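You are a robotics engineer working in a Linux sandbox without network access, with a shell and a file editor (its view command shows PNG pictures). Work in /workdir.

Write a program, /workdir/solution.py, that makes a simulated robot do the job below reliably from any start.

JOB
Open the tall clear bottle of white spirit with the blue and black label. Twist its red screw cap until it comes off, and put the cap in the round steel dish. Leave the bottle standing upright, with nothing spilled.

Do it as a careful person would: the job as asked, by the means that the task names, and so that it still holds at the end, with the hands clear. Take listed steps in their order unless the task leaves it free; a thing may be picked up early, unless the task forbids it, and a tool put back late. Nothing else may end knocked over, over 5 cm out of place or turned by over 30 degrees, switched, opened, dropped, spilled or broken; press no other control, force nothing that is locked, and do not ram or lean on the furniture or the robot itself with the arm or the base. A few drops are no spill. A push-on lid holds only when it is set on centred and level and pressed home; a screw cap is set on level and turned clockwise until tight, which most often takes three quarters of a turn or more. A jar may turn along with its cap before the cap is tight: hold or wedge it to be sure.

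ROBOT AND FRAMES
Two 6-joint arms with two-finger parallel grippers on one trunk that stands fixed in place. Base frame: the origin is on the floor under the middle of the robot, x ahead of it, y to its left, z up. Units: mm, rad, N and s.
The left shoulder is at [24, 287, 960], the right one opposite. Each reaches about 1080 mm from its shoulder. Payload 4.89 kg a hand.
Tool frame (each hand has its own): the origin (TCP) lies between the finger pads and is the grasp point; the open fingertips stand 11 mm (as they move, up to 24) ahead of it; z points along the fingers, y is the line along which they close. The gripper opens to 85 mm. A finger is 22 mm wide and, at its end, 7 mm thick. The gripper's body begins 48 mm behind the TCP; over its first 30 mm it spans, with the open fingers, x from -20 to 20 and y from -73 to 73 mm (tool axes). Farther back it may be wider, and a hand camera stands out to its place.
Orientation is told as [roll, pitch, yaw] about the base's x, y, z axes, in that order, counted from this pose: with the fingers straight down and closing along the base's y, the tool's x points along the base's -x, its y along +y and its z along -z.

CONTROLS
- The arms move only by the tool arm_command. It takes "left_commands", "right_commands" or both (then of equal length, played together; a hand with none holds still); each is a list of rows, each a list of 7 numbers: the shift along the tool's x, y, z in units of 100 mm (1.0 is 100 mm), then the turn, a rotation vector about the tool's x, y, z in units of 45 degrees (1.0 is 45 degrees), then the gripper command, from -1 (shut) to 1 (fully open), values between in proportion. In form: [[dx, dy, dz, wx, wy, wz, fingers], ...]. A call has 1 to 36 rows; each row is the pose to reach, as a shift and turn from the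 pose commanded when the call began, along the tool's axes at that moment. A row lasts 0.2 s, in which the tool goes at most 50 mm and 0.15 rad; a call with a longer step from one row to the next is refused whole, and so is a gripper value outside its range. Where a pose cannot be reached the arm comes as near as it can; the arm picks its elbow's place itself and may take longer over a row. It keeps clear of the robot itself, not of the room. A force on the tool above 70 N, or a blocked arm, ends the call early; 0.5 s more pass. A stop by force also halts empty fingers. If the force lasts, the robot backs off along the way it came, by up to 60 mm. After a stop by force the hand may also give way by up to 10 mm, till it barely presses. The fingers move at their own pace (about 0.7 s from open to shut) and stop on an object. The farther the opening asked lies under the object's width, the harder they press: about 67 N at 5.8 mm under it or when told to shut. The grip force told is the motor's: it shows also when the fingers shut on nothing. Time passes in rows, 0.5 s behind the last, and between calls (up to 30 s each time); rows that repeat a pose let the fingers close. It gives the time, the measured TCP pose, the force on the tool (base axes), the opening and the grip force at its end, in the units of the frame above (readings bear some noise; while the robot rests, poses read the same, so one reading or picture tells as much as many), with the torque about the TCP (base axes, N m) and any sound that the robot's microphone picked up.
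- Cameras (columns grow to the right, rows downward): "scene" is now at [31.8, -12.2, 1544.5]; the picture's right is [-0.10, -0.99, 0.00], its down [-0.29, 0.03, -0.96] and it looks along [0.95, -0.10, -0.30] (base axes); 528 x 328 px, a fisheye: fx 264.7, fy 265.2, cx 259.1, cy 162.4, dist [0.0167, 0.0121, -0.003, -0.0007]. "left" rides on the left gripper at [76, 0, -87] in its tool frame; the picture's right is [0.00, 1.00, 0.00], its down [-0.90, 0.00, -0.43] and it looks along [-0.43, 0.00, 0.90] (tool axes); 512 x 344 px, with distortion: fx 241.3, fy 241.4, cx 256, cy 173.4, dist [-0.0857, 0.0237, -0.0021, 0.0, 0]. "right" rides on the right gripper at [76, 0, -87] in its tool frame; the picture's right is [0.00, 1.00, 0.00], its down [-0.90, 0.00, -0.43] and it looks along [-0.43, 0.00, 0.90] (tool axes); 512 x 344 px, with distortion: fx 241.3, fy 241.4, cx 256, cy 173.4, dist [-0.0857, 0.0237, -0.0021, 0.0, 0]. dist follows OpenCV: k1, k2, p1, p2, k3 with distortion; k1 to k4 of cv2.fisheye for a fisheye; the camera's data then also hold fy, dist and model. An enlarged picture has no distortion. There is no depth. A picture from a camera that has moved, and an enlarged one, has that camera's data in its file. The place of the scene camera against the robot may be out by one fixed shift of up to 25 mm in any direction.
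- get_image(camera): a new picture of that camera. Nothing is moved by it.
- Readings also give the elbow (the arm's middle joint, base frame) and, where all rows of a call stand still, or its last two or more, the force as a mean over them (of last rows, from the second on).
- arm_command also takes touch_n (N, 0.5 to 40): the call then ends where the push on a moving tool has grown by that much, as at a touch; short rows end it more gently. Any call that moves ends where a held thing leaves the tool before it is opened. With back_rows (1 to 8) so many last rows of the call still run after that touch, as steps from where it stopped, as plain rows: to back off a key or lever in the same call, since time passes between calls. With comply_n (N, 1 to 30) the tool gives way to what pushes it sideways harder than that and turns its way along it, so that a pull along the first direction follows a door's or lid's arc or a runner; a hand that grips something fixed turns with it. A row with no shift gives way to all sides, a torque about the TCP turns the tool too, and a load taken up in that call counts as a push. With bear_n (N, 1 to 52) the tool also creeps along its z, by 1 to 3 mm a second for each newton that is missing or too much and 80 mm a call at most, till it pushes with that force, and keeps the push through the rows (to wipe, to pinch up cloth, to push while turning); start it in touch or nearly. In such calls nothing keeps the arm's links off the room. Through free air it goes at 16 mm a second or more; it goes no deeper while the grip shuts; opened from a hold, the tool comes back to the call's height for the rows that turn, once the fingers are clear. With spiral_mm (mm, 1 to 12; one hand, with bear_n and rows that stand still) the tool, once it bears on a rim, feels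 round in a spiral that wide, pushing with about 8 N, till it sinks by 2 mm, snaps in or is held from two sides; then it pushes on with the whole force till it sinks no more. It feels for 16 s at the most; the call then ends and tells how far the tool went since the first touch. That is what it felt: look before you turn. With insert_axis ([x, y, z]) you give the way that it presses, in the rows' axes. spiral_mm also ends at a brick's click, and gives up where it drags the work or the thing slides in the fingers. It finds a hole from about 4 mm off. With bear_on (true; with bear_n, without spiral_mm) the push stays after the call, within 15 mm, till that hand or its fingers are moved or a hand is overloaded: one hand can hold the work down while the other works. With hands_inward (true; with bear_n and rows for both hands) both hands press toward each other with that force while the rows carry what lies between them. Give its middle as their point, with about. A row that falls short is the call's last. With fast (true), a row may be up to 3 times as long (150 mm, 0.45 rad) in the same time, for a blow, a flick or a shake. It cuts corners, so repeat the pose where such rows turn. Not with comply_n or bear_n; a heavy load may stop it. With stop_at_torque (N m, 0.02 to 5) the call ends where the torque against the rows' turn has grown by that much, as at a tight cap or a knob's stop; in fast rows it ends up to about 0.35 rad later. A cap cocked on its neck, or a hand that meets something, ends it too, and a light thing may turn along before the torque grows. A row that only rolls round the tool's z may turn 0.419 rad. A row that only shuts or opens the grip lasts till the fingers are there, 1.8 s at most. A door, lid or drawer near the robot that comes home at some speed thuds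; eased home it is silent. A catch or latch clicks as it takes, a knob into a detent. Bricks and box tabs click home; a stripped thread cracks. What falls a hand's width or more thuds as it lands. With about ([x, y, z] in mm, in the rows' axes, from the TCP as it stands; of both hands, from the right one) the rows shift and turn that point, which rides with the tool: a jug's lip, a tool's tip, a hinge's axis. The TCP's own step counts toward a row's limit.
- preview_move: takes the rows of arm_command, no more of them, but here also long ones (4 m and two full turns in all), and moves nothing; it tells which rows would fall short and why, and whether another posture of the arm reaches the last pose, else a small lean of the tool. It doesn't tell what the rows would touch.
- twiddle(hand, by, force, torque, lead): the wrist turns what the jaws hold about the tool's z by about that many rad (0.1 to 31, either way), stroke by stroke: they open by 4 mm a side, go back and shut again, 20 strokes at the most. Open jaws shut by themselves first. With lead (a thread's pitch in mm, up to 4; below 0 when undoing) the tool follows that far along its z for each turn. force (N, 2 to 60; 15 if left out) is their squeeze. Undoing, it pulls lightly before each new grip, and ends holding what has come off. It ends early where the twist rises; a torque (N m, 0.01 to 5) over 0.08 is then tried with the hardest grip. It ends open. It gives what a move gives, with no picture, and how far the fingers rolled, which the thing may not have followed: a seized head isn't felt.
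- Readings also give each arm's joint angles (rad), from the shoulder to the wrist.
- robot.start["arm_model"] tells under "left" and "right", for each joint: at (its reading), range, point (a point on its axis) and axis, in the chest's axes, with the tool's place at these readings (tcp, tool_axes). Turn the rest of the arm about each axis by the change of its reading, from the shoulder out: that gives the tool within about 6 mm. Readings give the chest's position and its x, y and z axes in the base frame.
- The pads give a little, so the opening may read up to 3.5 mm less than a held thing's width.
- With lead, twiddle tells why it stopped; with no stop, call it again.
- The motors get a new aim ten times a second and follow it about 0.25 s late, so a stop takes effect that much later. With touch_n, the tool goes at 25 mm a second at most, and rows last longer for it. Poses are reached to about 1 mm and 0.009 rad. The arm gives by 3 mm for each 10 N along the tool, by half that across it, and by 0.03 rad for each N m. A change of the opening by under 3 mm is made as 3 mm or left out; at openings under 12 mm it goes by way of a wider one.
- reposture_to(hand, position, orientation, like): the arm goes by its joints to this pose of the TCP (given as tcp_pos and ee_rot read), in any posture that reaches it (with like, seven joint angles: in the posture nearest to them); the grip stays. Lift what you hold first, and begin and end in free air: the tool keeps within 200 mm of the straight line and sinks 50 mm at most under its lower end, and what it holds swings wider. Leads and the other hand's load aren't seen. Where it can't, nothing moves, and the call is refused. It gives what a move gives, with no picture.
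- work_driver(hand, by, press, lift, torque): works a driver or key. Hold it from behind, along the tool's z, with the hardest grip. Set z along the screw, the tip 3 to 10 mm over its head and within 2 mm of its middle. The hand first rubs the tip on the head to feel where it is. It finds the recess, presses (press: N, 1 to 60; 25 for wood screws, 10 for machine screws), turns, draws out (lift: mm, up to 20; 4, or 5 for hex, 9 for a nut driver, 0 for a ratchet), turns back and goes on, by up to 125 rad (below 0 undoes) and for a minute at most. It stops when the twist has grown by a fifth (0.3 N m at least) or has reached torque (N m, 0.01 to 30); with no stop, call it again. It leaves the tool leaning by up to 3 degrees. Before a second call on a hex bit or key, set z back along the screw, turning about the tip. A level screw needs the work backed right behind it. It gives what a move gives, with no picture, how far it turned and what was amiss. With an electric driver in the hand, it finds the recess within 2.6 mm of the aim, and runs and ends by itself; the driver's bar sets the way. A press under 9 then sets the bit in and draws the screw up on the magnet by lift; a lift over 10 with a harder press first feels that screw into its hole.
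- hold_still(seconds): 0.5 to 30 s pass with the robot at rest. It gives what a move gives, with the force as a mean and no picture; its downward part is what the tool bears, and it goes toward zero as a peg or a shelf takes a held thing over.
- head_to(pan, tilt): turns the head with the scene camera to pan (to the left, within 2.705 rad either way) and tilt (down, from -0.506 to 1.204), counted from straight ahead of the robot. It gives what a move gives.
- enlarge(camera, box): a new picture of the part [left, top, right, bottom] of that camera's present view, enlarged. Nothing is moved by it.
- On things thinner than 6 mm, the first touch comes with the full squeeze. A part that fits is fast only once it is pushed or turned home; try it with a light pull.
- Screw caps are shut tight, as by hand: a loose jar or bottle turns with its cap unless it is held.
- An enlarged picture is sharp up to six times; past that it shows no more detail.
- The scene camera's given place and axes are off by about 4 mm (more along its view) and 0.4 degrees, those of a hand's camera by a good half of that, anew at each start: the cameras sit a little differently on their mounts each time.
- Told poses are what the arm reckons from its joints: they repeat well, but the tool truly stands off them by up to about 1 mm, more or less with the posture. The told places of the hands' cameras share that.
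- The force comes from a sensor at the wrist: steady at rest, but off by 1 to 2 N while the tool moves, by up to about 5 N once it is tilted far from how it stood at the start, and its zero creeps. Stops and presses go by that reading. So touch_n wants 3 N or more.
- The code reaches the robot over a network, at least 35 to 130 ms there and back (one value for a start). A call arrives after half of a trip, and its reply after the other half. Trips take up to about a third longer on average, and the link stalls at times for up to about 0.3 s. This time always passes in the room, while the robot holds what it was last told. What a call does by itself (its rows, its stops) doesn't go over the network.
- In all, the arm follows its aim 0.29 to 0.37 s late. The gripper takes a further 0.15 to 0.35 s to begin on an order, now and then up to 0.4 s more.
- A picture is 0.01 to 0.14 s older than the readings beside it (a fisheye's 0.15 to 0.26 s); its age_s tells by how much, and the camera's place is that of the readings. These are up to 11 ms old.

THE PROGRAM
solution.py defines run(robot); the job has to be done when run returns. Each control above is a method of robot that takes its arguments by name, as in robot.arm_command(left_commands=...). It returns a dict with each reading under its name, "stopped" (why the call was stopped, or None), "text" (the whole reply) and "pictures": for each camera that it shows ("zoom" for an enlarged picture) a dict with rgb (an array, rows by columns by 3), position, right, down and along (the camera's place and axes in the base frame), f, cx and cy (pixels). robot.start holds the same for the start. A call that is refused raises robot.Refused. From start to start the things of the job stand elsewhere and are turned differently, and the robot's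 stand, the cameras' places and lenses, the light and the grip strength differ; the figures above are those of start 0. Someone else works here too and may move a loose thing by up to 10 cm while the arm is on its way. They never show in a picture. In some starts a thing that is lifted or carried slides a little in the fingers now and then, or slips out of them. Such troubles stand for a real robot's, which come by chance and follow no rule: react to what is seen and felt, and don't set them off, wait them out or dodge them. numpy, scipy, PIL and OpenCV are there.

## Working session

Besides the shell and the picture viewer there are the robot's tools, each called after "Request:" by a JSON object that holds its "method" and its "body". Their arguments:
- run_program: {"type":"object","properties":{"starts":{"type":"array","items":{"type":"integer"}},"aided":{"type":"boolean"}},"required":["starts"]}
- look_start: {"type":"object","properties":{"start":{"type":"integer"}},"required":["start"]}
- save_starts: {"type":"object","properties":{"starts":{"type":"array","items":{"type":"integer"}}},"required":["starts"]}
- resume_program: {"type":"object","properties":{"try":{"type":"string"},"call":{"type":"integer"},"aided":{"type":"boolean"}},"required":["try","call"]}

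Start 0 reads:
time_s: 0.0
left_tcp_pos: [539.2, 151.2, 1177.0]
left_ee_rot: [0.0, 0.0, -0.002]
left_force: [0.0, 0.0, 0.0]
left_moment: [0.0, 0.0, 0.0]
left_gripper_width: 85.2
left_finger_force: 0.2
left_joint angles: [0.265, 0.099, 0.0, 1.379, 1.478, 1.571, 0.264]
left_elbow: [98.9, 401.9, 1383.0]
right_tcp_pos: [495.1, -263.3, 1180.3]
right_ee_rot: [-0.002, 0.0, 0.0]
right_force: [0.0, 0.0, 0.0]
right_moment: [0.0, 0.0, 0.0]
right_gripper_width: 85.2
right_finger_force: 0.0
right_joint angles: [0.052, -0.112, 0.0, 1.58, 1.468, 1.573, 0.052]
right_elbow: [12.0, -414.9, 1382.0]
chest position: [0.0, -0.0, 959.9]
chest axes: [[1.0, -0.0002, 0.0], [0.0002, 1.0, 0.0], [0.0, 0.0, 1.0]]
head pan, tilt: [-0.103, 0.3]
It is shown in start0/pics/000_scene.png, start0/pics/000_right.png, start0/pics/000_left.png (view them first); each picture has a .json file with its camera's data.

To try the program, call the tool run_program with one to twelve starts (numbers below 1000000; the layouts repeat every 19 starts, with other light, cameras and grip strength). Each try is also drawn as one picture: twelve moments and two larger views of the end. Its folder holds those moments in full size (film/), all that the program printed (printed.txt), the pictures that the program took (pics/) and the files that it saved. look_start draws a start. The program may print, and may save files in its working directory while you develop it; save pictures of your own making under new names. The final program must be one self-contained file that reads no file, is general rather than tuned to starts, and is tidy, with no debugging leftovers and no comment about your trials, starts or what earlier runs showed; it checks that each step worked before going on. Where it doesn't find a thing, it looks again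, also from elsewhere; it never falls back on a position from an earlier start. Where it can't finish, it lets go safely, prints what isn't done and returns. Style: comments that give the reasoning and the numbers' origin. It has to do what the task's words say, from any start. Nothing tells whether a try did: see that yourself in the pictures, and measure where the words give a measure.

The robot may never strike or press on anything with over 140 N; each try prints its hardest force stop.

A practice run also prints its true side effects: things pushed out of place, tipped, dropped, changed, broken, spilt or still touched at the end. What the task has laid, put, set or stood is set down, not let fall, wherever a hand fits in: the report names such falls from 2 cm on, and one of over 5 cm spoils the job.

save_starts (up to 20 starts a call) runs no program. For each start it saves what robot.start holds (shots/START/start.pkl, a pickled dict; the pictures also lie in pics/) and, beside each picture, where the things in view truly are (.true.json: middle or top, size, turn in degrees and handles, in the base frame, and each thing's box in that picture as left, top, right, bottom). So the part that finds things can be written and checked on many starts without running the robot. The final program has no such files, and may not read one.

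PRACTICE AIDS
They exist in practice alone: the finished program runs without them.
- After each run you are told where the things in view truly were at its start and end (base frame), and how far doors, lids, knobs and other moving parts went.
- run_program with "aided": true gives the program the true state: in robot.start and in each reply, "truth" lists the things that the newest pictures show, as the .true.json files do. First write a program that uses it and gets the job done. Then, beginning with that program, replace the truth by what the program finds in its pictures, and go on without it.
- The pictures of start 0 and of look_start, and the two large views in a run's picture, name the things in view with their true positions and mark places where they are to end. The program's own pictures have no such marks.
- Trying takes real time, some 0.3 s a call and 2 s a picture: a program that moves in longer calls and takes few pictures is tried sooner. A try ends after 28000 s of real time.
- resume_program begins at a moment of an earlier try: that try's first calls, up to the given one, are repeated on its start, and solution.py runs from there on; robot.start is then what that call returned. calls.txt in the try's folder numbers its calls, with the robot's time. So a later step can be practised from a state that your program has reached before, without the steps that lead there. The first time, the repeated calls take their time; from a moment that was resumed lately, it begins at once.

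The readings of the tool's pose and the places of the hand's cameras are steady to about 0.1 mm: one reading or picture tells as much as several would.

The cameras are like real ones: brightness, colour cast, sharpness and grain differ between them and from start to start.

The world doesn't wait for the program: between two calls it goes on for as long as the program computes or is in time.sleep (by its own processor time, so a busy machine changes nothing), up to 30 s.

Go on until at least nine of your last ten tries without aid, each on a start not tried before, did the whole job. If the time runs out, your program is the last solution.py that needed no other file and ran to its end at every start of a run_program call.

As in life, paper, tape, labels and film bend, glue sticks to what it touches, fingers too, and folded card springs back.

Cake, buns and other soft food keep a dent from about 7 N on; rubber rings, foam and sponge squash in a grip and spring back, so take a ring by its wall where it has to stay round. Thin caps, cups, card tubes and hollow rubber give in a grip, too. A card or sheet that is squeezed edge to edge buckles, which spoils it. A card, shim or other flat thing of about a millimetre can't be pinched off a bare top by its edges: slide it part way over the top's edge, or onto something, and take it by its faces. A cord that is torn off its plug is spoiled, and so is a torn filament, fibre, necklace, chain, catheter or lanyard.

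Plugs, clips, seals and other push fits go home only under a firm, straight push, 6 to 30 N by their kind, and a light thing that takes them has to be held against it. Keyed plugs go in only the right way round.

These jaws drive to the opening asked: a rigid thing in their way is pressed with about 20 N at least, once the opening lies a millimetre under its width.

```bash
cd /workdir; ls -laR . | head -50; cat start0/pics/*.json; nproc; python3 -c "import cv2, numpy, scipy; print(cv2.__version__, numpy.__version__, scipy.__version__)"; python3 --version
```

```text
.:
total 16
drwxr-xr-x  4 agent agent 4096 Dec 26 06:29 .
drwxr-xr-x 22 root  root  4096 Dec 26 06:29 ..
drwxr-xr-x  2 agent agent 4096 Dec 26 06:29 pics
drwxr-xr-x  3 agent agent 4096 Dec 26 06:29 start0

./pics:
total 8
drwxr-xr-x 2 agent agent 4096 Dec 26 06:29 .
drwxr-xr-x 4 agent agent 4096 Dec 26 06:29 ..

./start0:
total 12
drwxr-xr-x 3 agent agent 4096 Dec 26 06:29 .
drwxr-xr-x 4 agent agent 4096 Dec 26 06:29 ..
drwxr-xr-x 2 agent agent 4096 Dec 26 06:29 pics

./start0/pics:
total 776
drwxr-xr-x 2 agent agent   4096 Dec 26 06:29 .
drwxr-xr-x 3 agent agent   4096 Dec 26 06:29 ..
-rw-r--r-- 1 agent agent    268 Jan  1  1970 000_left.json
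-rw-r--r-- 1 agent agent 263213 Jan  1  1970 000_left.png
-rw-r--r-- 1 agent agent    270 Jan  1  1970 000_right.json
-rw-r--r-- 1 agent agent 250691 Jan  1  1970 000_right.png
-rw-r--r-- 1 agent agent    271 Jan  1  1970 000_scene.json
-rw-r--r-- 1 agent agent 253745 Jan  1  1970 000_scene.png
{"position": [463.7, 151.6, 1263.9], "right": [0.0014, 1.0, -0.0], "down": [0.9024, -0.0014, 0.4309], "along": [0.4309, -0.0006, -0.9024], "f": 241.3, "cx": 256.0, "cy": 173.4, "fy": 241.4, "dist": [-0.0857, 0.0237, -0.0021, 0.0, 0], "model": "radial", "age_s": 0.037}{"position": [418.8, -263.4, 1267.9], "right": [0.0001, 1.0, -0.001], "down": [0.9021, 0.0004, 0.4316], "along": [0.4316, -0.0009, -0.9021], "f": 241.3, "cx": 256.0, "cy": 173.4, "fy": 241.4, "dist": [-0.0857, 0.0237, -0.0021, 0.0, 0], "model": "radial", "age_s": 0.027}{"position": [31.8, -12.2, 1544.5], "right": [-0.1028, -0.9947, 0.0], "down": [-0.294, 0.0304, -0.9553], "along": [0.9503, -0.0982, -0.2955], "f": 264.7, "cx": 259.1, "cy": 162.4, "fy": 265.2, "dist": [0.0167, 0.0121, -0.003, -0.0007], "model": "fisheye", "age_s": 0.193}2
4.12.0 2.3.5 1.16.1
Python 3.13.15
```

View /workdir/start0/pics/000_scene.png

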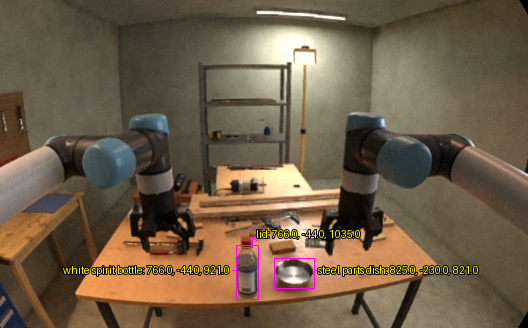

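View /workdir/start0/pics/000_right.png

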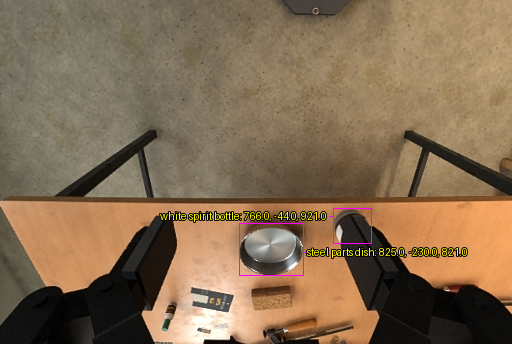

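View /workdir/start0/pics/000_left.png

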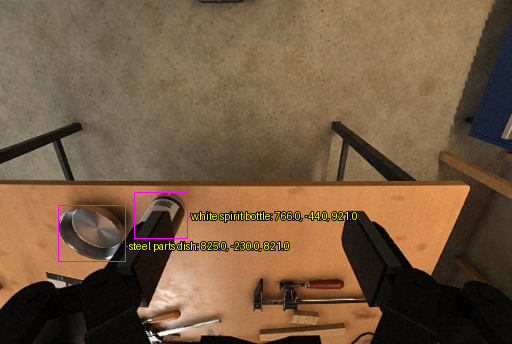

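Request:
{"method": "save_starts", "body": {"starts": [0,1,2,3,4,5,6,7,8,9,10,11,12,13,14,15,16,17,18]}}

```text
shots/0: start.pkl, pics/000_scene.true.json, pics/000_right.true.json, pics/000_left.true.json
shots/1: start.pkl, pics/000_scene.true.json, pics/000_right.true.json, pics/000_left.true.json
shots/2: start.pkl, pics/000_scene.true.json, pics/000_right.true.json, pics/000_left.true.json
shots/3: start.pkl, pics/000_scene.true.json, pics/000_right.true.json, pics/000_left.true.json
shots/4: start.pkl, pics/000_scene.true.json, pics/000_right.true.json, pics/000_left.true.json
shots/5: start.pkl, pics/000_scene.true.json, pics/000_right.true.json, pics/000_left.true.json
shots/6: start.pkl, pics/000_scene.true.json, pics/000_right.true.json, pics/000_left.true.json
shots/7: start.pkl, pics/000_scene.true.json, pics/000_right.true.json, pics/000_left.true.json
shots/8: start.pkl, pics/000_scene.true.json, pics/000_right.true.json, pics/000_left.true.json
shots/9: start.pkl, pics/000_scene.true.json, pics/000_right.true.json, pics/000_left.true.json
shots/10: start.pkl, pics/000_scene.true.json, pics/000_right.true.json, pics/000_left.true.json
shots/11: start.pkl, pics/000_scene.true.json, pics/000_right.true.json, pics/000_left.true.json
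shots/12: start.pkl, pics/000_scene.true.json, pics/000_right.true.json, pics/000_left.true.json
shots/13: start.pkl, pics/000_scene.true.json, pics/000_right.true.json, pics/000_left.true.json
shots/14: start.pkl, pics/000_scene.true.json, pics/000_right.true.json, pics/000_left.true.json
shots/15: start.pkl, pics/000_scene.true.json, pics/000_right.true.json, pics/000_left.true.json
shots/16: start.pkl, pics/000_scene.true.json, pics/000_right.true.json, pics/000_left.true.json
shots/17: start.pkl, pics/000_scene.true.json, pics/000_right.true.json, pics/000_left.true.json
shots/18: start.pkl, pics/000_scene.true.json, pics/000_right.true.json, pics/000_left.true.json
```

```bash
cd /workdir; cat shots/0/pics/000_scene.true.json; echo; ls shots/0/pics; python3 -c "
import pickle, numpy as np
s=pickle.load(open('shots/0/start.pkl','rb'))
for k,v in s.items():
    if k=='pictures':
        for c,p in v.items(): print(c,{a:(b if a!='rgb' else b.shape) for a,b in p.items()})
    else: print(k,repr(v))
"
```

```text
{"time_s": 0.0, "things": [{"name": "white spirit bottle", "centre": [766.0, -44.0, 921.0], "size": [76.0, 76.0, 243.0], "yaw": 141.0, "tilt": 0, "foot_top_z": [800.0, 1043.0], "box": [236, 245, 258, 299]}, {"name": "steel parts dish", "centre": [825.0, -230.0, 821.0], "size": [150.0, 146.0, 42.0], "yaw": 71.0, "tilt": 0, "foot_top_z": [800.0, 842.0], "box": [274, 258, 314, 288]}, {"name": "lid", "centre": [766.0, -44.0, 1035.0], "size": [35.0, 35.0, 22.0], "yaw": 141.0, "tilt": 0, "foot_top_z": [1024.0, 1046.0], "box": [241, 237, 252, 247]}]}
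000_left.json
000_left.png
000_left.true.json
000_right.json
000_right.png
000_right.true.json
000_scene.json
000_scene.png
000_scene.true.json
stopped None
text 'time_s: 0.0\nleft_tcp_pos: [539.2, 151.2, 1177.0]\nleft_ee_rot: [0.0, 0.0, -0.002]\nleft_force: [0.0, 0.0, 0.0]\nleft_moment: [0.0, 0.0, 0.0]\nleft_gripper_width: 85.2\nleft_finger_force: 0.2\nleft_joint angles: [0.265, 0.099, 0.0, 1.379, 1.478, 1.571, 0.264]\nleft_elbow: [98.9, 401.9, 1383.0]\nright_tcp_pos: [495.1, -263.3, 1180.3]\nright_ee_rot: [-0.002, 0.0, 0.0]\nright_force: [0.0, 0.0, 0.0]\nright_moment: [0.0, 0.0, 0.0]\nright_gripper_width: 85.2\nright_finger_force: 0.0\nright_joint angles: [0.052, -0.112, 0.0, 1.58, 1.468, 1.573, 0.052]\nright_elbow: [12.0, -414.9, 1382.0]\nchest position: [0.0, -0.0, 959.9]\nchest axes: [[1.0, -0.0002, 0.0], [0.0002, 1.0, 0.0], [0.0, 0.0, 1.0]]\nhead pan, tilt: [-0.103, 0.3]'
time_s 0.0
left_tcp_pos [539.2, 151.2, 1177.0]
left_ee_rot [0.0, 0.0, -0.002]
left_force [0.0, 0.0, 0.0]
left_moment [0.0, 0.0, 0.0]
left_gripper_width 85.2
left_finger_force 0.2
left_joint angles [0.265, 0.099, 0.0, 1.379, 1.478, 1.571, 0.264]
left_elbow [98.9, 401.9, 1383.0]
right_tcp_pos [495.1, -263.3, 1180.3]
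right_ee_rot [-0.002, 0.0, 0.0]
right_force [0.0, 0.0, 0.0]
right_moment [0.0, 0.0, 0.0]
right_gripper_width 85.2
right_finger_force 0.0
right_joint angles [0.052, -0.112, 0.0, 1.58, 1.468, 1.573, 0.052]
right_elbow [12.0, -414.9, 1382.0]
chest position [0.0, -0.0, 959.9]
chest axes [[1.0, -0.0002, 0.0], [0.0002, 1.0, 0.0], [0.0, 0.0, 1.0]]
head pan, tilt [-0.103, 0.3]
scene {'position': array([  31.8,  -12.2, 1544.5]), 'right': array([-0.1028, -0.9947,  0.    ]), 'down': array([-0.294 ,  0.0304, -0.9553]), 'along': array([ 0.9503, -0.0982, -0.2955]), 'f': 264.7, 'cx': 259.1, 'cy': 162.4, 'fy': 265.2, 'dist': array([ 0.0167,  0.0121, -0.003 , -0.0007]), 'model': 'fisheye', 'age_s': 0.193, 'rgb': (328, 528, 3)}
right {'position': array([ 418.8, -263.4, 1267.9]), 'right': array([ 1.e-04,  1.e+00, -1.e-03]), 'down': array([9.021e-01, 4.000e-04, 4.316e-01]), 'along': array([ 4.316e-01, -9.000e-04, -9.021e-01]), 'f': 241.3, 'cx': 256.0, 'cy': 173.4, 'fy': 241.4, 'dist': array([-0.0857,  0.0237, -0.0021,  0.    ,  0.    ]), 'model': 'radial', 'age_s': 0.027, 'rgb': (344, 512, 3)}
left {'position': array([ 463.7,  151.6, 1263.9]), 'right': array([ 0.0014,  1.    , -0.    ]), 'down': array([ 0.9024, -0.0014,  0.4309]), 'along': array([ 4.309e-01, -6.000e-04, -9.024e-01]), 'f': 241.3, 'cx': 256.0, 'cy': 173.4, 'fy': 241.4, 'dist': array([-0.0857,  0.0237, -0.0021,  0.    ,  0.    ]), 'model': 'radial', 'age_s': 0.037, 'rgb': (344, 512, 3)}
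arm_model {'left': {'at': [0.26459, 0.09983, 0.0, 1.37846, 1.47812, 1.57097, 0.2632], 'range': [[-2.96706, 2.96706], [-1.65806, 1.95477], [0.0, 0.0], [0.03491, 2.86234], [-1.15192, 4.76475], [-2.96706, 2.96706], [-3.05433, 3.05433]], 'point': [[60.0, 420.0, 0.0], [23.9, 286.8, 0.0], [23.9, 286.8, 0.0], [99.0, 402.2, 422.9], [475.8, 300.1, 459.1], [442.6, 177.5, 459.1], [539.1, 151.4, 359.1]], 'axis': [[0.0, 0.0, -1.0], [0.2615, 0.9652, 0.0], [0.0, 0.0, 0.0], [0.2615, 0.9652, 0.0], [-0.2615, -0.9652, 0.0], [0.9652, -0.2615, 0.0], [0.0, -0.0001, 1.0]], 'slides': [False, False, False, False, False, False, False], 'tcp': [539.1, 151.4, 217.1], 'tool_axes': [[-1.0, 0.0013, 0.0], [0.0013, 1.0, 0.0001], [0.0, 0.0001, -1.0]]}, 'right': {'at': [0.05253, -0.11135, 0.0, 1.57935, 1.46835, 1.57184, 0.05288], 'range': [[-2.96706, 2.96706], [-1.65806, 1.95477], [0.0, 0.0], [0.03491, 2.86234], [-1.15192, 4.76475], [-2.96706, 2.96706], [-3.05433, 3.05433]], 'point': [[60.0, -420.0, 0.0], [52.8, -282.2, 0.0], [52.8, -282.2, 0.0], [12.5, -415.5, 422.4], [401.8, -395.0, 462.6], [395.2, -268.2, 462.6], [495.1, -263.0, 362.6]], 'axis': [[0.0, 0.0, 1.0], [-0.0525, 0.9986, 0.0], [0.0, 0.0, 0.0], [-0.0525, 0.9986, 0.0], [0.0525, -0.9986, 0.0], [-0.9986, -0.0525, -0.0004], [0.0004, -0.001, -1.0]], 'slides': [False, False, False, False, False, False, False], 'tcp': [495.1, -263.2, 220.6], 'tool_axes': [[-1.0, 0.0004, -0.0004], [0.0004, 1.0, -0.001], [0.0004, -0.001, -1.0]]}}
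```

```bash
cd /workdir; python3 -c "
import pickle, numpy as np, json, cv2
ims=[]
for i in range(19):
    s=pickle.load(open(f'shots/{i}/start.pkl','rb'))
    t=json.load(open(f'shots/{i}/pics/000_scene.true.json'))
    print(i, s['left_tcp_pos'], s['right_tcp_pos'], s['chest position'], s['head pan, tilt'], np.round(s['pictures']['scene']['position']), s['pictures']['scene']['rgb'].shape, s['pictures']['left']['rgb'].shape)
    print('   ', t)
    im=s['pictures']['scene']['rgb'][:,:,::-1].copy()
    im=cv2.resize(im,(528,328))
    cv2.putText(im,str(i),(5,25),0,1,(0,255,0),2)
    ims.append(im)
ims.append(ims[0]*0)
for j in range(0,20,10):
  pass
cv2.imwrite('m0.png',np.vstack([np.hstack(ims[r*3:r*3+3]) for r in range(3)]))
cv2.imwrite('m1.png',np.vstack([np.hstack((ims[9:]+[ims[-1]])[r*3:r*3+3]) for r in range(4)]))
"
```

```text
0 [539.2, 151.2, 1177.0] [495.1, -263.3, 1180.3] [0.0, -0.0, 959.9] [-0.103, 0.3] [  32.  -12. 1544.] (328, 528, 3) (344, 512, 3)
    {'time_s': 0.0, 'things': [{'name': 'white spirit bottle', 'centre': [766.0, -44.0, 921.0], 'size': [76.0, 76.0, 243.0], 'yaw': 141.0, 'tilt': 0, 'foot_top_z': [800.0, 1043.0], 'box': [236, 245, 258, 299]}, {'name': 'steel parts dish', 'centre': [825.0, -230.0, 821.0], 'size': [150.0, 146.0, 42.0], 'yaw': 71.0, 'tilt': 0, 'foot_top_z': [800.0, 842.0], 'box': [274, 258, 314, 288]}, {'name': 'lid', 'centre': [766.0, -44.0, 1035.0], 'size': [35.0, 35.0, 22.0], 'yaw': 141.0, 'tilt': 0, 'foot_top_z': [1024.0, 1046.0], 'box': [241, 237, 252, 247]}]}
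1 [474.7, 299.4, 1254.0] [448.9, -152.6, 1233.7] [0.0, -0.1, 959.8] [0.319, 1.026] [  -9.   26. 1468.] (328, 528, 3) (344, 512, 3)
    {'time_s': 0.0, 'things': [{'name': 'white spirit bottle', 'centre': [848.0, 130.0, 921.0], 'size': [76.0, 76.0, 243.0], 'yaw': -97.0, 'tilt': 0, 'foot_top_z': [800.0, 1043.0], 'box': [290, 13, 318, 69]}, {'name': 'steel parts dish', 'centre': [823.0, -143.0, 821.0], 'size': [150.0, 146.0, 42.0], 'yaw': -150.0, 'tilt': 0, 'foot_top_z': [800.0, 842.0], 'box': [350, 62, 390, 96]}]}
2 [417.0, 225.8, 1260.9] [525.0, -196.2, 1176.9] [-0.0, 0.0, 960.0] [-0.087, 0.225] [  32.  -10. 1553.] (328, 528, 3) (344, 512, 3)
    {'time_s': 0.0, 'things': [{'name': 'white spirit bottle', 'centre': [920.0, 48.0, 921.0], 'size': [76.0, 76.0, 243.0], 'yaw': 71.0, 'tilt': 0, 'foot_top_z': [800.0, 1043.0], 'box': [213, 244, 235, 293]}, {'name': 'steel parts dish', 'centre': [865.0, -221.0, 821.0], 'size': [150.0, 146.0, 42.0], 'yaw': 180.0, 'tilt': 0, 'foot_top_z': [800.0, 842.0], 'box': [273, 275, 311, 302]}]}
3 [476.5, 295.2, 1231.6] [449.7, -151.1, 1245.9] [-0.0, -0.0, 960.0] [0.136, 0.962] [   0.   12. 1474.] (328, 528, 3) (344, 512, 3)
    {'time_s': 0.0, 'things': [{'name': 'white spirit bottle', 'centre': [858.0, 132.0, 921.0], 'size': [76.0, 76.0, 243.0], 'yaw': 172.0, 'tilt': 0, 'foot_top_z': [800.0, 1043.0], 'box': [247, 33, 269, 87]}, {'name': 'steel parts dish', 'centre': [794.0, -482.0, 821.0], 'size': [150.0, 146.0, 42.0], 'yaw': 78.0, 'tilt': 0, 'foot_top_z': [800.0, 842.0], 'box': [392, 91, 428, 122]}]}
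4 [374.5, 102.1, 1232.4] [428.0, -204.8, 1262.2] [-0.1, -0.0, 960.1] [0.346, 1.094] [ -15.   26. 1463.] (328, 528, 3) (344, 512, 3)
    {'time_s': 0.0, 'things': [{'name': 'white spirit bottle', 'centre': [909.0, -102.0, 921.0], 'size': [76.0, 76.0, 243.0], 'yaw': -167.0, 'tilt': 0, 'foot_top_z': [800.0, 1043.0], 'box': [353, 6, 396, 66]}, {'name': 'steel parts dish', 'centre': [748.0, 32.0, 821.0], 'size': [150.0, 146.0, 42.0], 'yaw': 21.0, 'tilt': 0, 'foot_top_z': [800.0, 842.0], 'box': [310, 49, 352, 83]}]}
5 [368.6, 121.7, 1275.5] [419.0, -222.4, 1271.1] [0.1, -0.1, 959.9] [0.012, 0.798] [1.300e+01 1.000e+00 1.489e+03] (328, 528, 3) (344, 512, 3)
    {'time_s': 0.0, 'things': [{'name': 'white spirit bottle', 'centre': [998.0, -101.0, 921.0], 'size': [76.0, 76.0, 243.0], 'yaw': -91.0, 'tilt': 0, 'foot_top_z': [800.0, 1043.0], 'box': [275, 65, 295, 115]}, {'name': 'steel parts dish', 'centre': [810.0, -184.0, 821.0], 'size': [150.0, 146.0, 42.0], 'yaw': 117.0, 'tilt': 0, 'foot_top_z': [800.0, 842.0], 'box': [289, 117, 327, 146]}]}
6 [434.9, 188.1, 1243.7] [432.4, -194.1, 1252.9] [-0.1, -0.1, 960.0] [0.267, 0.353] [  28.   31. 1538.] (328, 528, 3) (344, 512, 3)
    {'time_s': 0.0, 'things': [{'name': 'white spirit bottle', 'centre': [961.0, 75.0, 921.0], 'size': [76.0, 76.0, 243.0], 'yaw': -5.0, 'tilt': 0, 'foot_top_z': [800.0, 1043.0], 'box': [298, 203, 320, 253]}, {'name': 'steel parts dish', 'centre': [815.0, -131.0, 821.0], 'size': [150.0, 146.0, 42.0], 'yaw': -139.0, 'tilt': 0, 'foot_top_z': [800.0, 842.0], 'box': [336, 254, 378, 288]}]}
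7 [447.7, 155.5, 1239.6] [455.1, -134.9, 1208.6] [-0.1, -0.0, 960.1] [-0.606, 0.724] [-1.000e+00 -5.900e+01  1.497e+03] (328, 528, 3) (344, 512, 3)
    {'time_s': 0.0, 'things': [{'name': 'white spirit bottle', 'centre': [808.0, 15.0, 921.0], 'size': [76.0, 76.0, 243.0], 'yaw': 3.0, 'tilt': 0, 'foot_top_z': [800.0, 1043.0], 'box': [98, 139, 132, 196]}, {'name': 'steel parts dish', 'centre': [826.0, -364.0, 821.0], 'size': [150.0, 146.0, 42.0], 'yaw': 98.0, 'tilt': 0, 'foot_top_z': [800.0, 842.0], 'box': [187, 131, 224, 159]}, {'name': 'lid', 'centre': [808.0, 15.0, 1035.0], 'size': [35.0, 35.0, 22.0], 'yaw': 3.0, 'tilt': 0, 'foot_top_z': [1024.0, 1046.0], 'box': [95, 133, 106, 146]}]}
8 [434.7, 190.0, 1250.6] [452.2, -142.4, 1221.0] [-0.0, -0.0, 960.1] [0.15, 0.525] [  26.   17. 1518.] (328, 528, 3) (344, 512, 3)
    {'time_s': 0.0, 'things': [{'name': 'white spirit bottle', 'centre': [885.0, 79.0, 921.0], 'size': [76.0, 76.0, 243.0], 'yaw': 33.0, 'tilt': 0, 'foot_top_z': [800.0, 1043.0], 'box': [269, 159, 291, 210]}, {'name': 'steel parts dish', 'centre': [884.0, -386.0, 821.0], 'size': [150.0, 146.0, 42.0], 'yaw': 53.0, 'tilt': 0, 'foot_top_z': [800.0, 842.0], 'box': [371, 193, 407, 222]}]}
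9 [471.2, 305.5, 1260.9] [460.2, -114.6, 1212.9] [0.0, -0.1, 960.0] [0.183, 0.445] [  28.   21. 1528.] (328, 528, 3) (344, 512, 3)
    {'time_s': 0.0, 'things': [{'name': 'white spirit bottle', 'centre': [831.0, 148.0, 921.0], 'size': [76.0, 76.0, 243.0], 'yaw': -3.0, 'tilt': 0, 'foot_top_z': [800.0, 1043.0], 'box': [255, 189, 276, 241]}, {'name': 'steel parts dish', 'centre': [848.0, -228.0, 821.0], 'size': [150.0, 146.0, 42.0], 'yaw': -148.0, 'tilt': 0, 'foot_top_z': [800.0, 842.0], 'box': [340, 220, 378, 251]}]}
10 [487.9, 277.3, 1231.9] [384.3, -53.2, 1209.9] [0.1, -0.1, 960.1] [0.447, 0.791] [   4.   43. 1490.] (328, 528, 3) (344, 512, 3)
    {'time_s': 0.0, 'things': [{'name': 'white spirit bottle', 'centre': [822.0, 148.0, 921.0], 'size': [76.0, 76.0, 243.0], 'yaw': -83.0, 'tilt': 0, 'foot_top_z': [800.0, 1043.0], 'box': [314, 94, 341, 149]}, {'name': 'steel parts dish', 'centre': [800.0, -54.0, 821.0], 'size': [150.0, 146.0, 42.0], 'yaw': -100.0, 'tilt': 0, 'foot_top_z': [800.0, 842.0], 'box': [355, 141, 392, 172]}, {'name': 'lid', 'centre': [822.0, 148.0, 1035.0], 'size': [35.0, 35.0, 22.0], 'yaw': -83.0, 'tilt': 0, 'foot_top_z': [1024.0, 1046.0], 'box': [328, 86, 340, 97]}]}
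11 [350.8, 166.0, 1277.9] [359.2, -146.5, 1273.0] [0.0, -0.0, 959.9] [-0.175, 0.908] [   4.  -16. 1479.] (328, 528, 3) (344, 512, 3)
    {'time_s': 0.0, 'things': [{'name': 'white spirit bottle', 'centre': [725.0, 42.0, 921.0], 'size': [76.0, 76.0, 243.0], 'yaw': -16.0, 'tilt': 0, 'foot_top_z': [800.0, 1043.0], 'box': [189, 69, 218, 128]}, {'name': 'steel parts dish', 'centre': [813.0, -270.0, 821.0], 'size': [150.0, 146.0, 42.0], 'yaw': 123.0, 'tilt': 0, 'foot_top_z': [800.0, 842.0], 'box': [265, 78, 305, 105]}]}
12 [378.6, 87.4, 1220.7] [501.8, -339.5, 1244.0] [-0.1, 0.0, 959.9] [0.035, 0.328] [  32.    4. 1541.] (328, 528, 3) (344, 512, 3)
    {'time_s': 0.0, 'things': [{'name': 'white spirit bottle', 'centre': [905.0, -140.0, 921.0], 'size': [76.0, 76.0, 243.0], 'yaw': -28.0, 'tilt': 0, 'foot_top_z': [800.0, 1043.0], 'box': [292, 212, 313, 262]}, {'name': 'steel parts dish', 'centre': [889.0, -462.0, 821.0], 'size': [150.0, 146.0, 42.0], 'yaw': 18.0, 'tilt': 0, 'foot_top_z': [800.0, 842.0], 'box': [357, 237, 394, 267]}]}
13 [449.8, 151.5, 1219.2] [425.6, -208.4, 1241.3] [-0.0, -0.0, 959.9] [-0.565, 0.852] [  -6.  -51. 1484.] (328, 528, 3) (344, 512, 3)
    {'time_s': 0.0, 'things': [{'name': 'white spirit bottle', 'centre': [1019.0, -23.0, 921.0], 'size': [76.0, 76.0, 243.0], 'yaw': 96.0, 'tilt': 0, 'foot_top_z': [800.0, 1043.0], 'box': [104, 73, 139, 126]}, {'name': 'steel parts dish', 'centre': [863.0, -239.0, 821.0], 'size': [150.0, 146.0, 42.0], 'yaw': 61.0, 'tilt': 0, 'foot_top_z': [800.0, 842.0], 'box': [164, 100, 201, 129]}]}
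14 [450.3, 333.8, 1234.2] [384.6, -51.8, 1216.2] [-0.1, -0.2, 959.9] [0.161, 0.862] [   7.   15. 1483.] (328, 528, 3) (344, 512, 3)
    {'time_s': 0.0, 'things': [{'name': 'white spirit bottle', 'centre': [801.0, 149.0, 921.0], 'size': [76.0, 76.0, 243.0], 'yaw': -33.0, 'tilt': 0, 'foot_top_z': [800.0, 1043.0], 'box': [245, 66, 267, 122]}, {'name': 'steel parts dish', 'centre': [854.0, -325.0, 821.0], 'size': [150.0, 146.0, 42.0], 'yaw': -123.0, 'tilt': 0, 'foot_top_z': [800.0, 842.0], 'box': [357, 103, 392, 131]}, {'name': 'lid', 'centre': [801.0, 149.0, 1035.0], 'size': [35.0, 35.0, 22.0], 'yaw': -33.0, 'tilt': 0, 'foot_top_z': [1024.0, 1046.0], 'box': [251, 59, 262, 69]}]}
15 [515.0, 222.1, 1179.5] [534.9, -347.3, 1231.1] [-0.1, -0.1, 960.1] [-0.604, 0.463] [   9.  -65. 1526.] (328, 528, 3) (344, 512, 3)
    {'time_s': 0.0, 'things': [{'name': 'white spirit bottle', 'centre': [1013.0, -83.0, 921.0], 'size': [76.0, 76.0, 243.0], 'yaw': -101.0, 'tilt': 0, 'foot_top_z': [800.0, 1043.0], 'box': [113, 178, 140, 229]}, {'name': 'steel parts dish', 'centre': [804.0, -108.0, 821.0], 'size': [150.0, 146.0, 42.0], 'yaw': 170.0, 'tilt': 0, 'foot_top_z': [800.0, 842.0], 'box': [126, 228, 166, 262]}]}
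16 [454.1, 137.1, 1221.3] [469.4, -306.7, 1192.1] [-0.1, -0.1, 959.8] [0.127, 1.052] [  -7.   10. 1466.] (328, 528, 3) (344, 512, 3)
    {'time_s': 0.0, 'things': [{'name': 'white spirit bottle', 'centre': [813.0, -68.0, 921.0], 'size': [76.0, 76.0, 243.0], 'yaw': -164.0, 'tilt': 0, 'foot_top_z': [800.0, 1043.0], 'box': [298, 13, 329, 72]}, {'name': 'steel parts dish', 'centre': [831.0, -328.0, 821.0], 'size': [150.0, 146.0, 42.0], 'yaw': -118.0, 'tilt': 0, 'foot_top_z': [800.0, 842.0], 'box': [357, 50, 396, 83]}, {'name': 'lid', 'centre': [813.0, -68.0, 1035.0], 'size': [35.0, 35.0, 22.0], 'yaw': -164.0, 'tilt': 0, 'foot_top_z': [1024.0, 1046.0], 'box': [312, 6, 325, 17]}]}
17 [359.2, 147.1, 1265.2] [532.0, -176.2, 1188.5] [0.1, -0.1, 959.9] [-0.089, 0.291] [  32.  -11. 1546.] (328, 528, 3) (344, 512, 3)
    {'time_s': 0.0, 'things': [{'name': 'white spirit bottle', 'centre': [980.0, 82.0, 921.0], 'size': [76.0, 76.0, 243.0], 'yaw': 1.0, 'tilt': 0, 'foot_top_z': [800.0, 1043.0], 'box': [207, 216, 229, 265]}, {'name': 'steel parts dish', 'centre': [853.0, -387.0, 821.0], 'size': [150.0, 146.0, 42.0], 'yaw': 86.0, 'tilt': 0, 'foot_top_z': [800.0, 842.0], 'box': [315, 250, 354, 280]}]}
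18 [441.7, 172.6, 1230.6] [442.2, -171.6, 1222.4] [-0.1, 0.1, 959.9] [0.192, 0.579] [  23.   21. 1512.] (328, 528, 3) (344, 512, 3)
    {'time_s': 0.0, 'things': [{'name': 'white spirit bottle', 'centre': [914.0, -47.0, 921.0], 'size': [76.0, 76.0, 243.0], 'yaw': 75.0, 'tilt': 0, 'foot_top_z': [800.0, 1043.0], 'box': [305, 144, 328, 195]}, {'name': 'steel parts dish', 'centre': [868.0, -375.0, 821.0], 'size': [150.0, 146.0, 42.0], 'yaw': 166.0, 'tilt': 0, 'foot_top_z': [800.0, 842.0], 'box': [374, 184, 410, 213]}]}
```

View /workdir/m0.png

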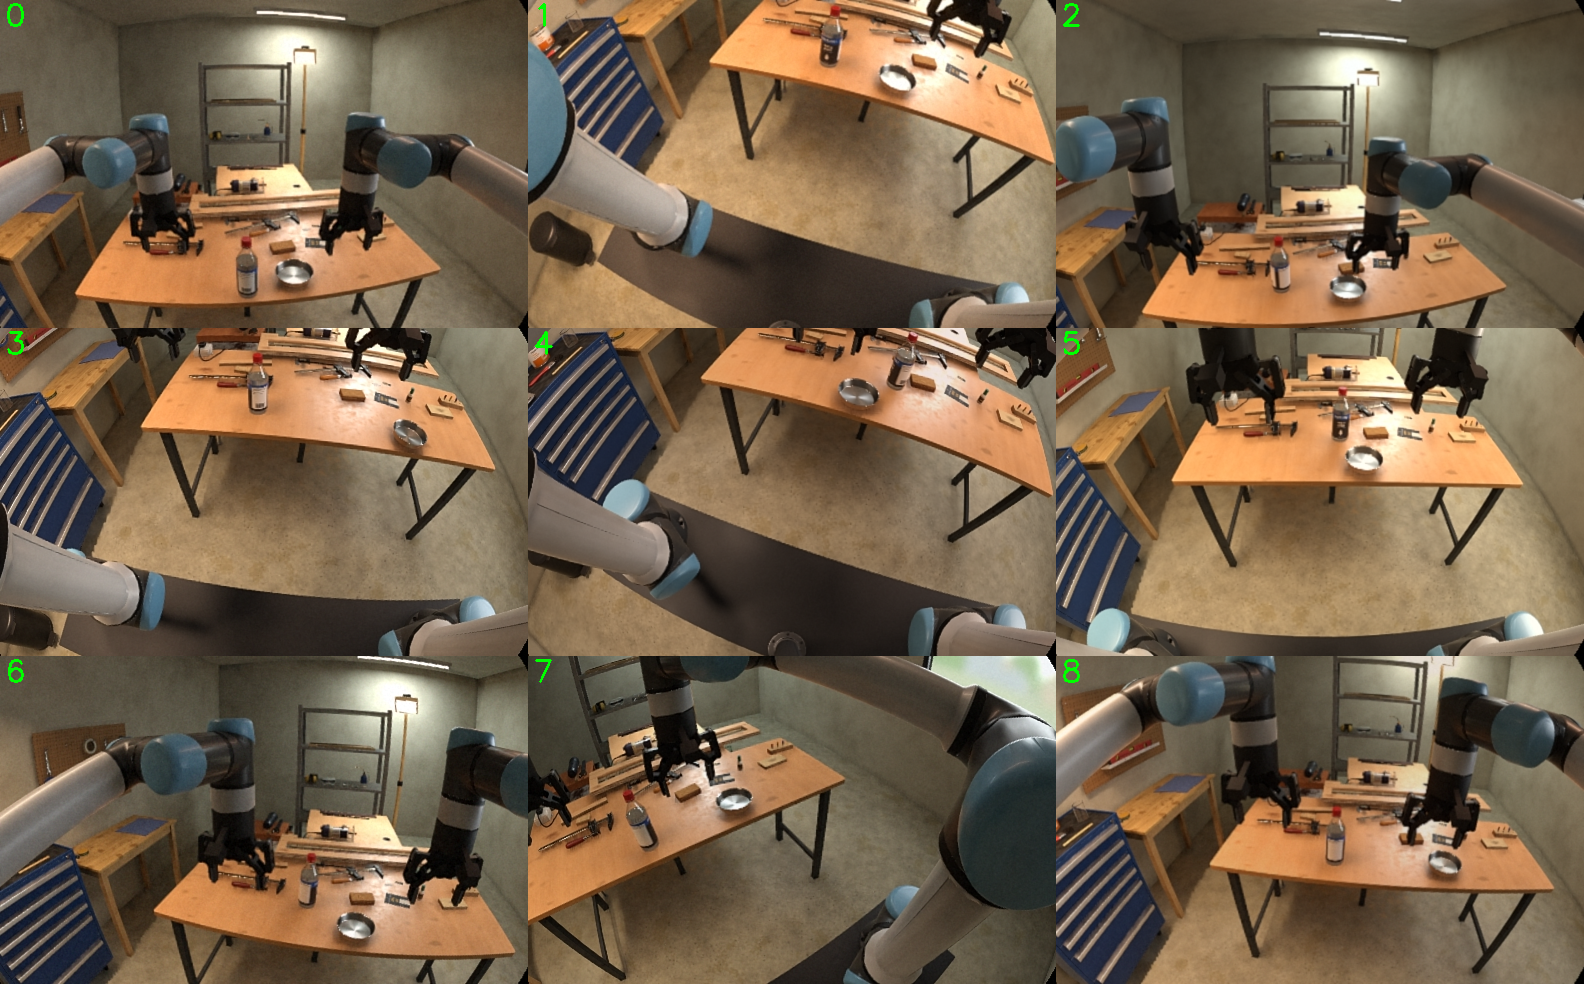

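View /workdir/m1.png

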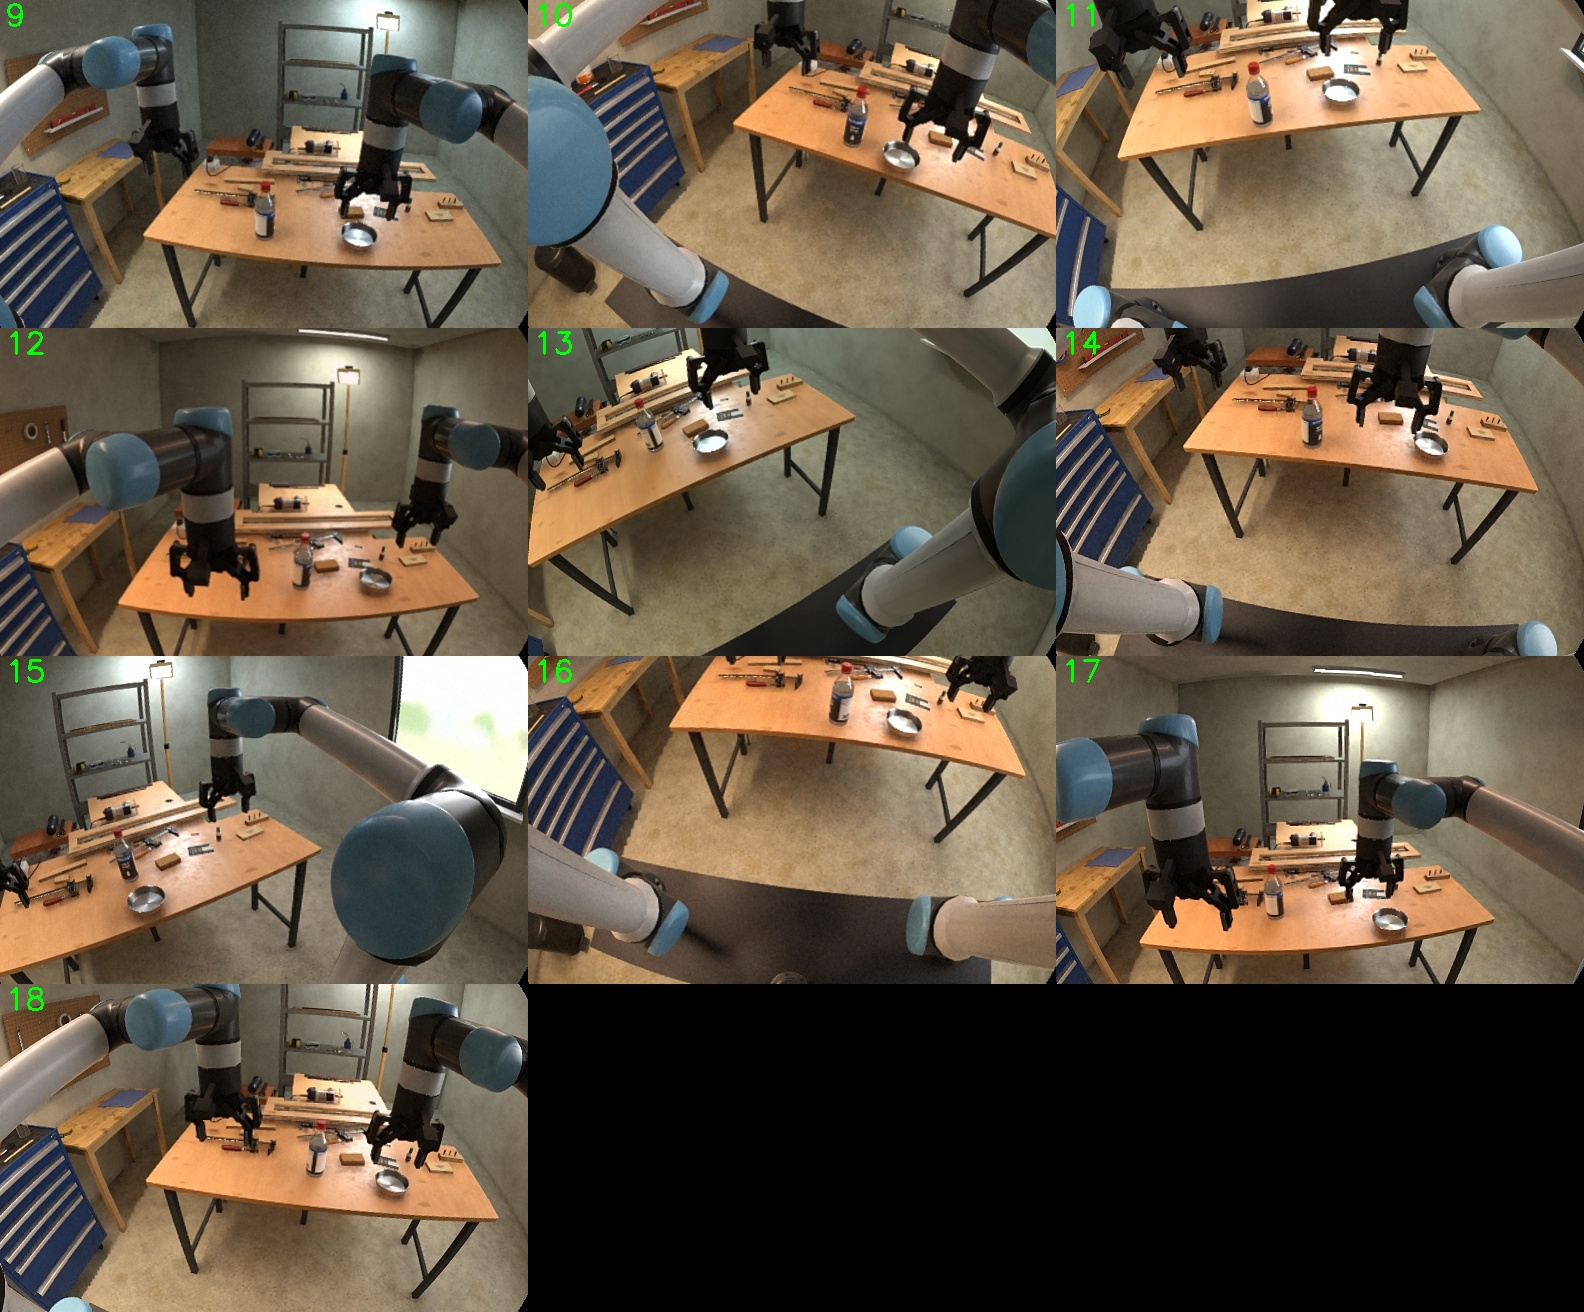

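```bash
cd /workdir; cat > kin.py <<'E'
import numpy as np, pickle, json
from scipy.spatial.transform import Rotation as Rot
from scipy.optimize import least_squares
def load(i): return pickle.load(open(f'/workdir/shots/{i}/start.pkl','rb'))
def truth(i):
    t=json.load(open(f'/workdir/shots/{i}/pics/000_scene.true.json'))['things']
    return {x['name']:x for x in t}
class Arm:
    def __init__(s,st,h):
        m=st['arm_model'][h]; s.m=m
        s.at=np.array(m['at']); s.pt=np.array(m['point']); s.ax=np.array(m['axis']); s.rng=np.array(m['range'])
        s.c=np.array(st['chest position']); s.tcp=np.array(m['tcp']); s.R=np.array(m['tool_axes']).T
    def fk(s,q):
        R=np.eye(3); t=np.zeros(3); pts=[]
        for i in range(7):
            pts.append(R@s.pt[i]+t+s.c)
            if i==2: continue
            a=s.ax[i]/np.linalg.norm(s.ax[i])
            Ri=Rot.from_rotvec(a*(q[i]-s.at[i])).as_matrix()
            t=R@(s.pt[i]-Ri@s.pt[i])+t; R=R@Ri
        return R@s.tcp+t+s.c, R@s.R, pts
    def ik(s,p,R,q0=None):
        idx=[0,1,3,4,5,6]
        q=np.array(s.at if q0 is None else q0,float)
        def f(x):
            q[idx]=x; pp,RR,_=s.fk(q)
            return np.r_[pp-p,300*Rot.from_matrix(RR@R.T).as_rotvec()]
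        r=least_squares(f,np.clip(q[idx],s.rng[idx,0]+1e-4,s.rng[idx,1]-1e-4),bounds=(s.rng[idx,0],s.rng[idx,1]))
        q[idx]=r.x
        return q.copy(),np.linalg.norm(r.fun)
def side(yaw,pitch):
    z=np.array([np.cos(yaw)*np.cos(pitch),np.sin(yaw)*np.cos(pitch),-np.sin(pitch)])
    y=np.array([-np.sin(yaw),np.cos(yaw),0])
    return np.c_[np.cross(y,z),y,z]
E
python3 -c "
from kin import *
np.set_printoptions(precision=2,suppress=True,linewidth=200)
print(side(0,np.pi/2), side(0,0))
st=load(0); L=Arm(st,'left'); Rr=Arm(st,'right')
for i in range(19):
    t=truth(i); b=np.array(t['white spirit bottle']['centre']); d=np.array(t['steel parts dish']['centre'])
    yl=np.arctan2(b[1]-420,b[0]-60)
    out=[]
    for pit in (0,10,20,30):
        q,e=L.ik(np.r_[b[:2],920],side(yl,np.radians(pit)))
        out.append((round(e,1),round(q[3],2)))
    q,e=Rr.ik(np.r_[b[:2],1035],side(0,np.pi/2))
    print(i,b[:2],d[:2],'dL %.0f dR %.0f'%(np.hypot(b[0]-60,b[1]-420),np.hypot(b[0]-60,b[1]+420)),'dish dR %.0f'%np.hypot(d[0]-60,d[1]+420),[tuple(map(float,o)) for o in out],'top',round(e))
"
cat > solution.py <<'E'
import numpy as np
def run(robot):
    r=robot.head_to(pan=-0.1,tilt=0.6)
    print(r.keys()); print(r['text'])
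    r=robot.get_image(camera='scene')
    print(r['text'])
    for box in ([160,110,340,230],[210,140,280,230],[260,160,340,220],[100,110,260,220],[280,110,450,220]):
        r=robot.enlarge(camera='scene',box=box)
        print(r['text'],{k:(v if k!='rgb' else v.shape) for k,v in r['pictures']['zoom'].items()})
E
```

```text
[[-1. -0.  0.]
 [ 0.  1.  0.]
 [-0.  0. -1.]] [[-0. -0.  1.]
 [ 0.  1.  0.]
 [-1.  0. -0.]]
0 [766. -44.] [ 825. -230.] dL 845 dR 800 dish dR 788 [(0.0, 1.48), (0.0, 1.56), (0.0, 1.6), (0.0, 1.6)] top 0
1 [848. 130.] [ 823. -143.] dL 840 dR 961 dish dR 812 [(0.0, 1.5), (0.0, 1.58), (0.0, 1.62), (0.0, 1.62)] top 69
2 [920.  48.] [ 865. -221.] dL 937 dR 979 dish dR 829 [(0.0, 1.1), (0.0, 1.2), (0.0, 1.24), (0.0, 1.24)] top 82
3 [858. 132.] [ 794. -482.] dL 848 dR 970 dish dR 737 [(0.0, 1.47), (0.0, 1.55), (0.0, 1.59), (0.0, 1.59)] top 75
4 [ 909. -102.] [748.  32.] dL 997 dR 907 dish dR 823 [(0.0, 0.78), (0.0, 0.9), (0.0, 0.96), (0.0, 0.96)] top 30
5 [ 998. -101.] [ 810. -184.] dL 1073 dR 991 dish dR 786 [(13.5, 0.03), (0.0, 0.22), (0.0, 0.39), (0.0, 0.38)] top 90
6 [961.  75.] [ 815. -131.] dL 965 dR 1028 dish dR 808 [(0.0, 0.97), (0.0, 1.07), (0.0, 1.12), (0.0, 1.12)] top 117
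7 [808.  15.] [ 826. -364.] dL 851 dR 865 dish dR 768 [(0.0, 1.46), (0.0, 1.54), (0.0, 1.58), (0.0, 1.58)] top 1
8 [885.  79.] [ 884. -386.] dL 893 dR 964 dish dR 825 [(0.0, 1.3), (0.0, 1.38), (0.0, 1.42), (0.0, 1.42)] top 71
9 [831. 148.] [ 848. -228.] dL 818 dR 958 dish dR 811 [(0.0, 1.57), (0.0, 1.65), (0.0, 1.69), (0.0, 1.69)] top 66
10 [822. 148.] [800. -54.] dL 809 dR 950 dish dR 826 [(0.0, 1.6), (0.0, 1.68), (0.0, 1.72), (0.0, 1.72)] top 61
11 [725.  42.] [ 813. -270.] dL 765 dR 810 dish dR 768 [(0.0, 1.75), (0.0, 1.82), (0.0, 1.86), (0.0, 1.86)] top 0
12 [ 905. -140.] [ 889. -462.] dL 1014 dR 890 dish dR 830 [(0.0, 0.66), (0.0, 0.8), (0.0, 0.87), (0.0, 0.86)] top 19
13 [1019.  -23.] [ 863. -239.] dL 1056 dR 1038 dish dR 823 [(0.0, 0.13), (0.0, 0.46), (0.0, 0.56), (0.0, 0.56)] top 124
14 [801. 149.] [ 854. -325.] dL 789 dR 934 dish dR 800 [(0.0, 1.67), (0.0, 1.75), (0.0, 1.79), (0.0, 1.79)] top 50
15 [1013.  -83.] [ 804. -108.] dL 1078 dR 1011 dish dR 807 [(17.7, 0.03), (0.0, 0.07), (0.0, 0.32), (0.0, 0.31)] top 105
16 [813. -68.] [ 831. -328.] dL 897 dR 831 dish dR 776 [(0.0, 1.28), (0.0, 1.36), (0.0, 1.41), (0.0, 1.41)] top 0
17 [980.  82.] [ 853. -387.] dL 980 dR 1048 dish dR 794 [(0.0, 0.88), (0.0, 0.99), (0.0, 1.05), (0.0, 1.04)] top 132
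18 [914. -47.] [ 868. -375.] dL 973 dR 932 dish dR 809 [(0.0, 0.92), (0.0, 1.03), (0.0, 1.08), (0.0, 1.08)] top 48
```

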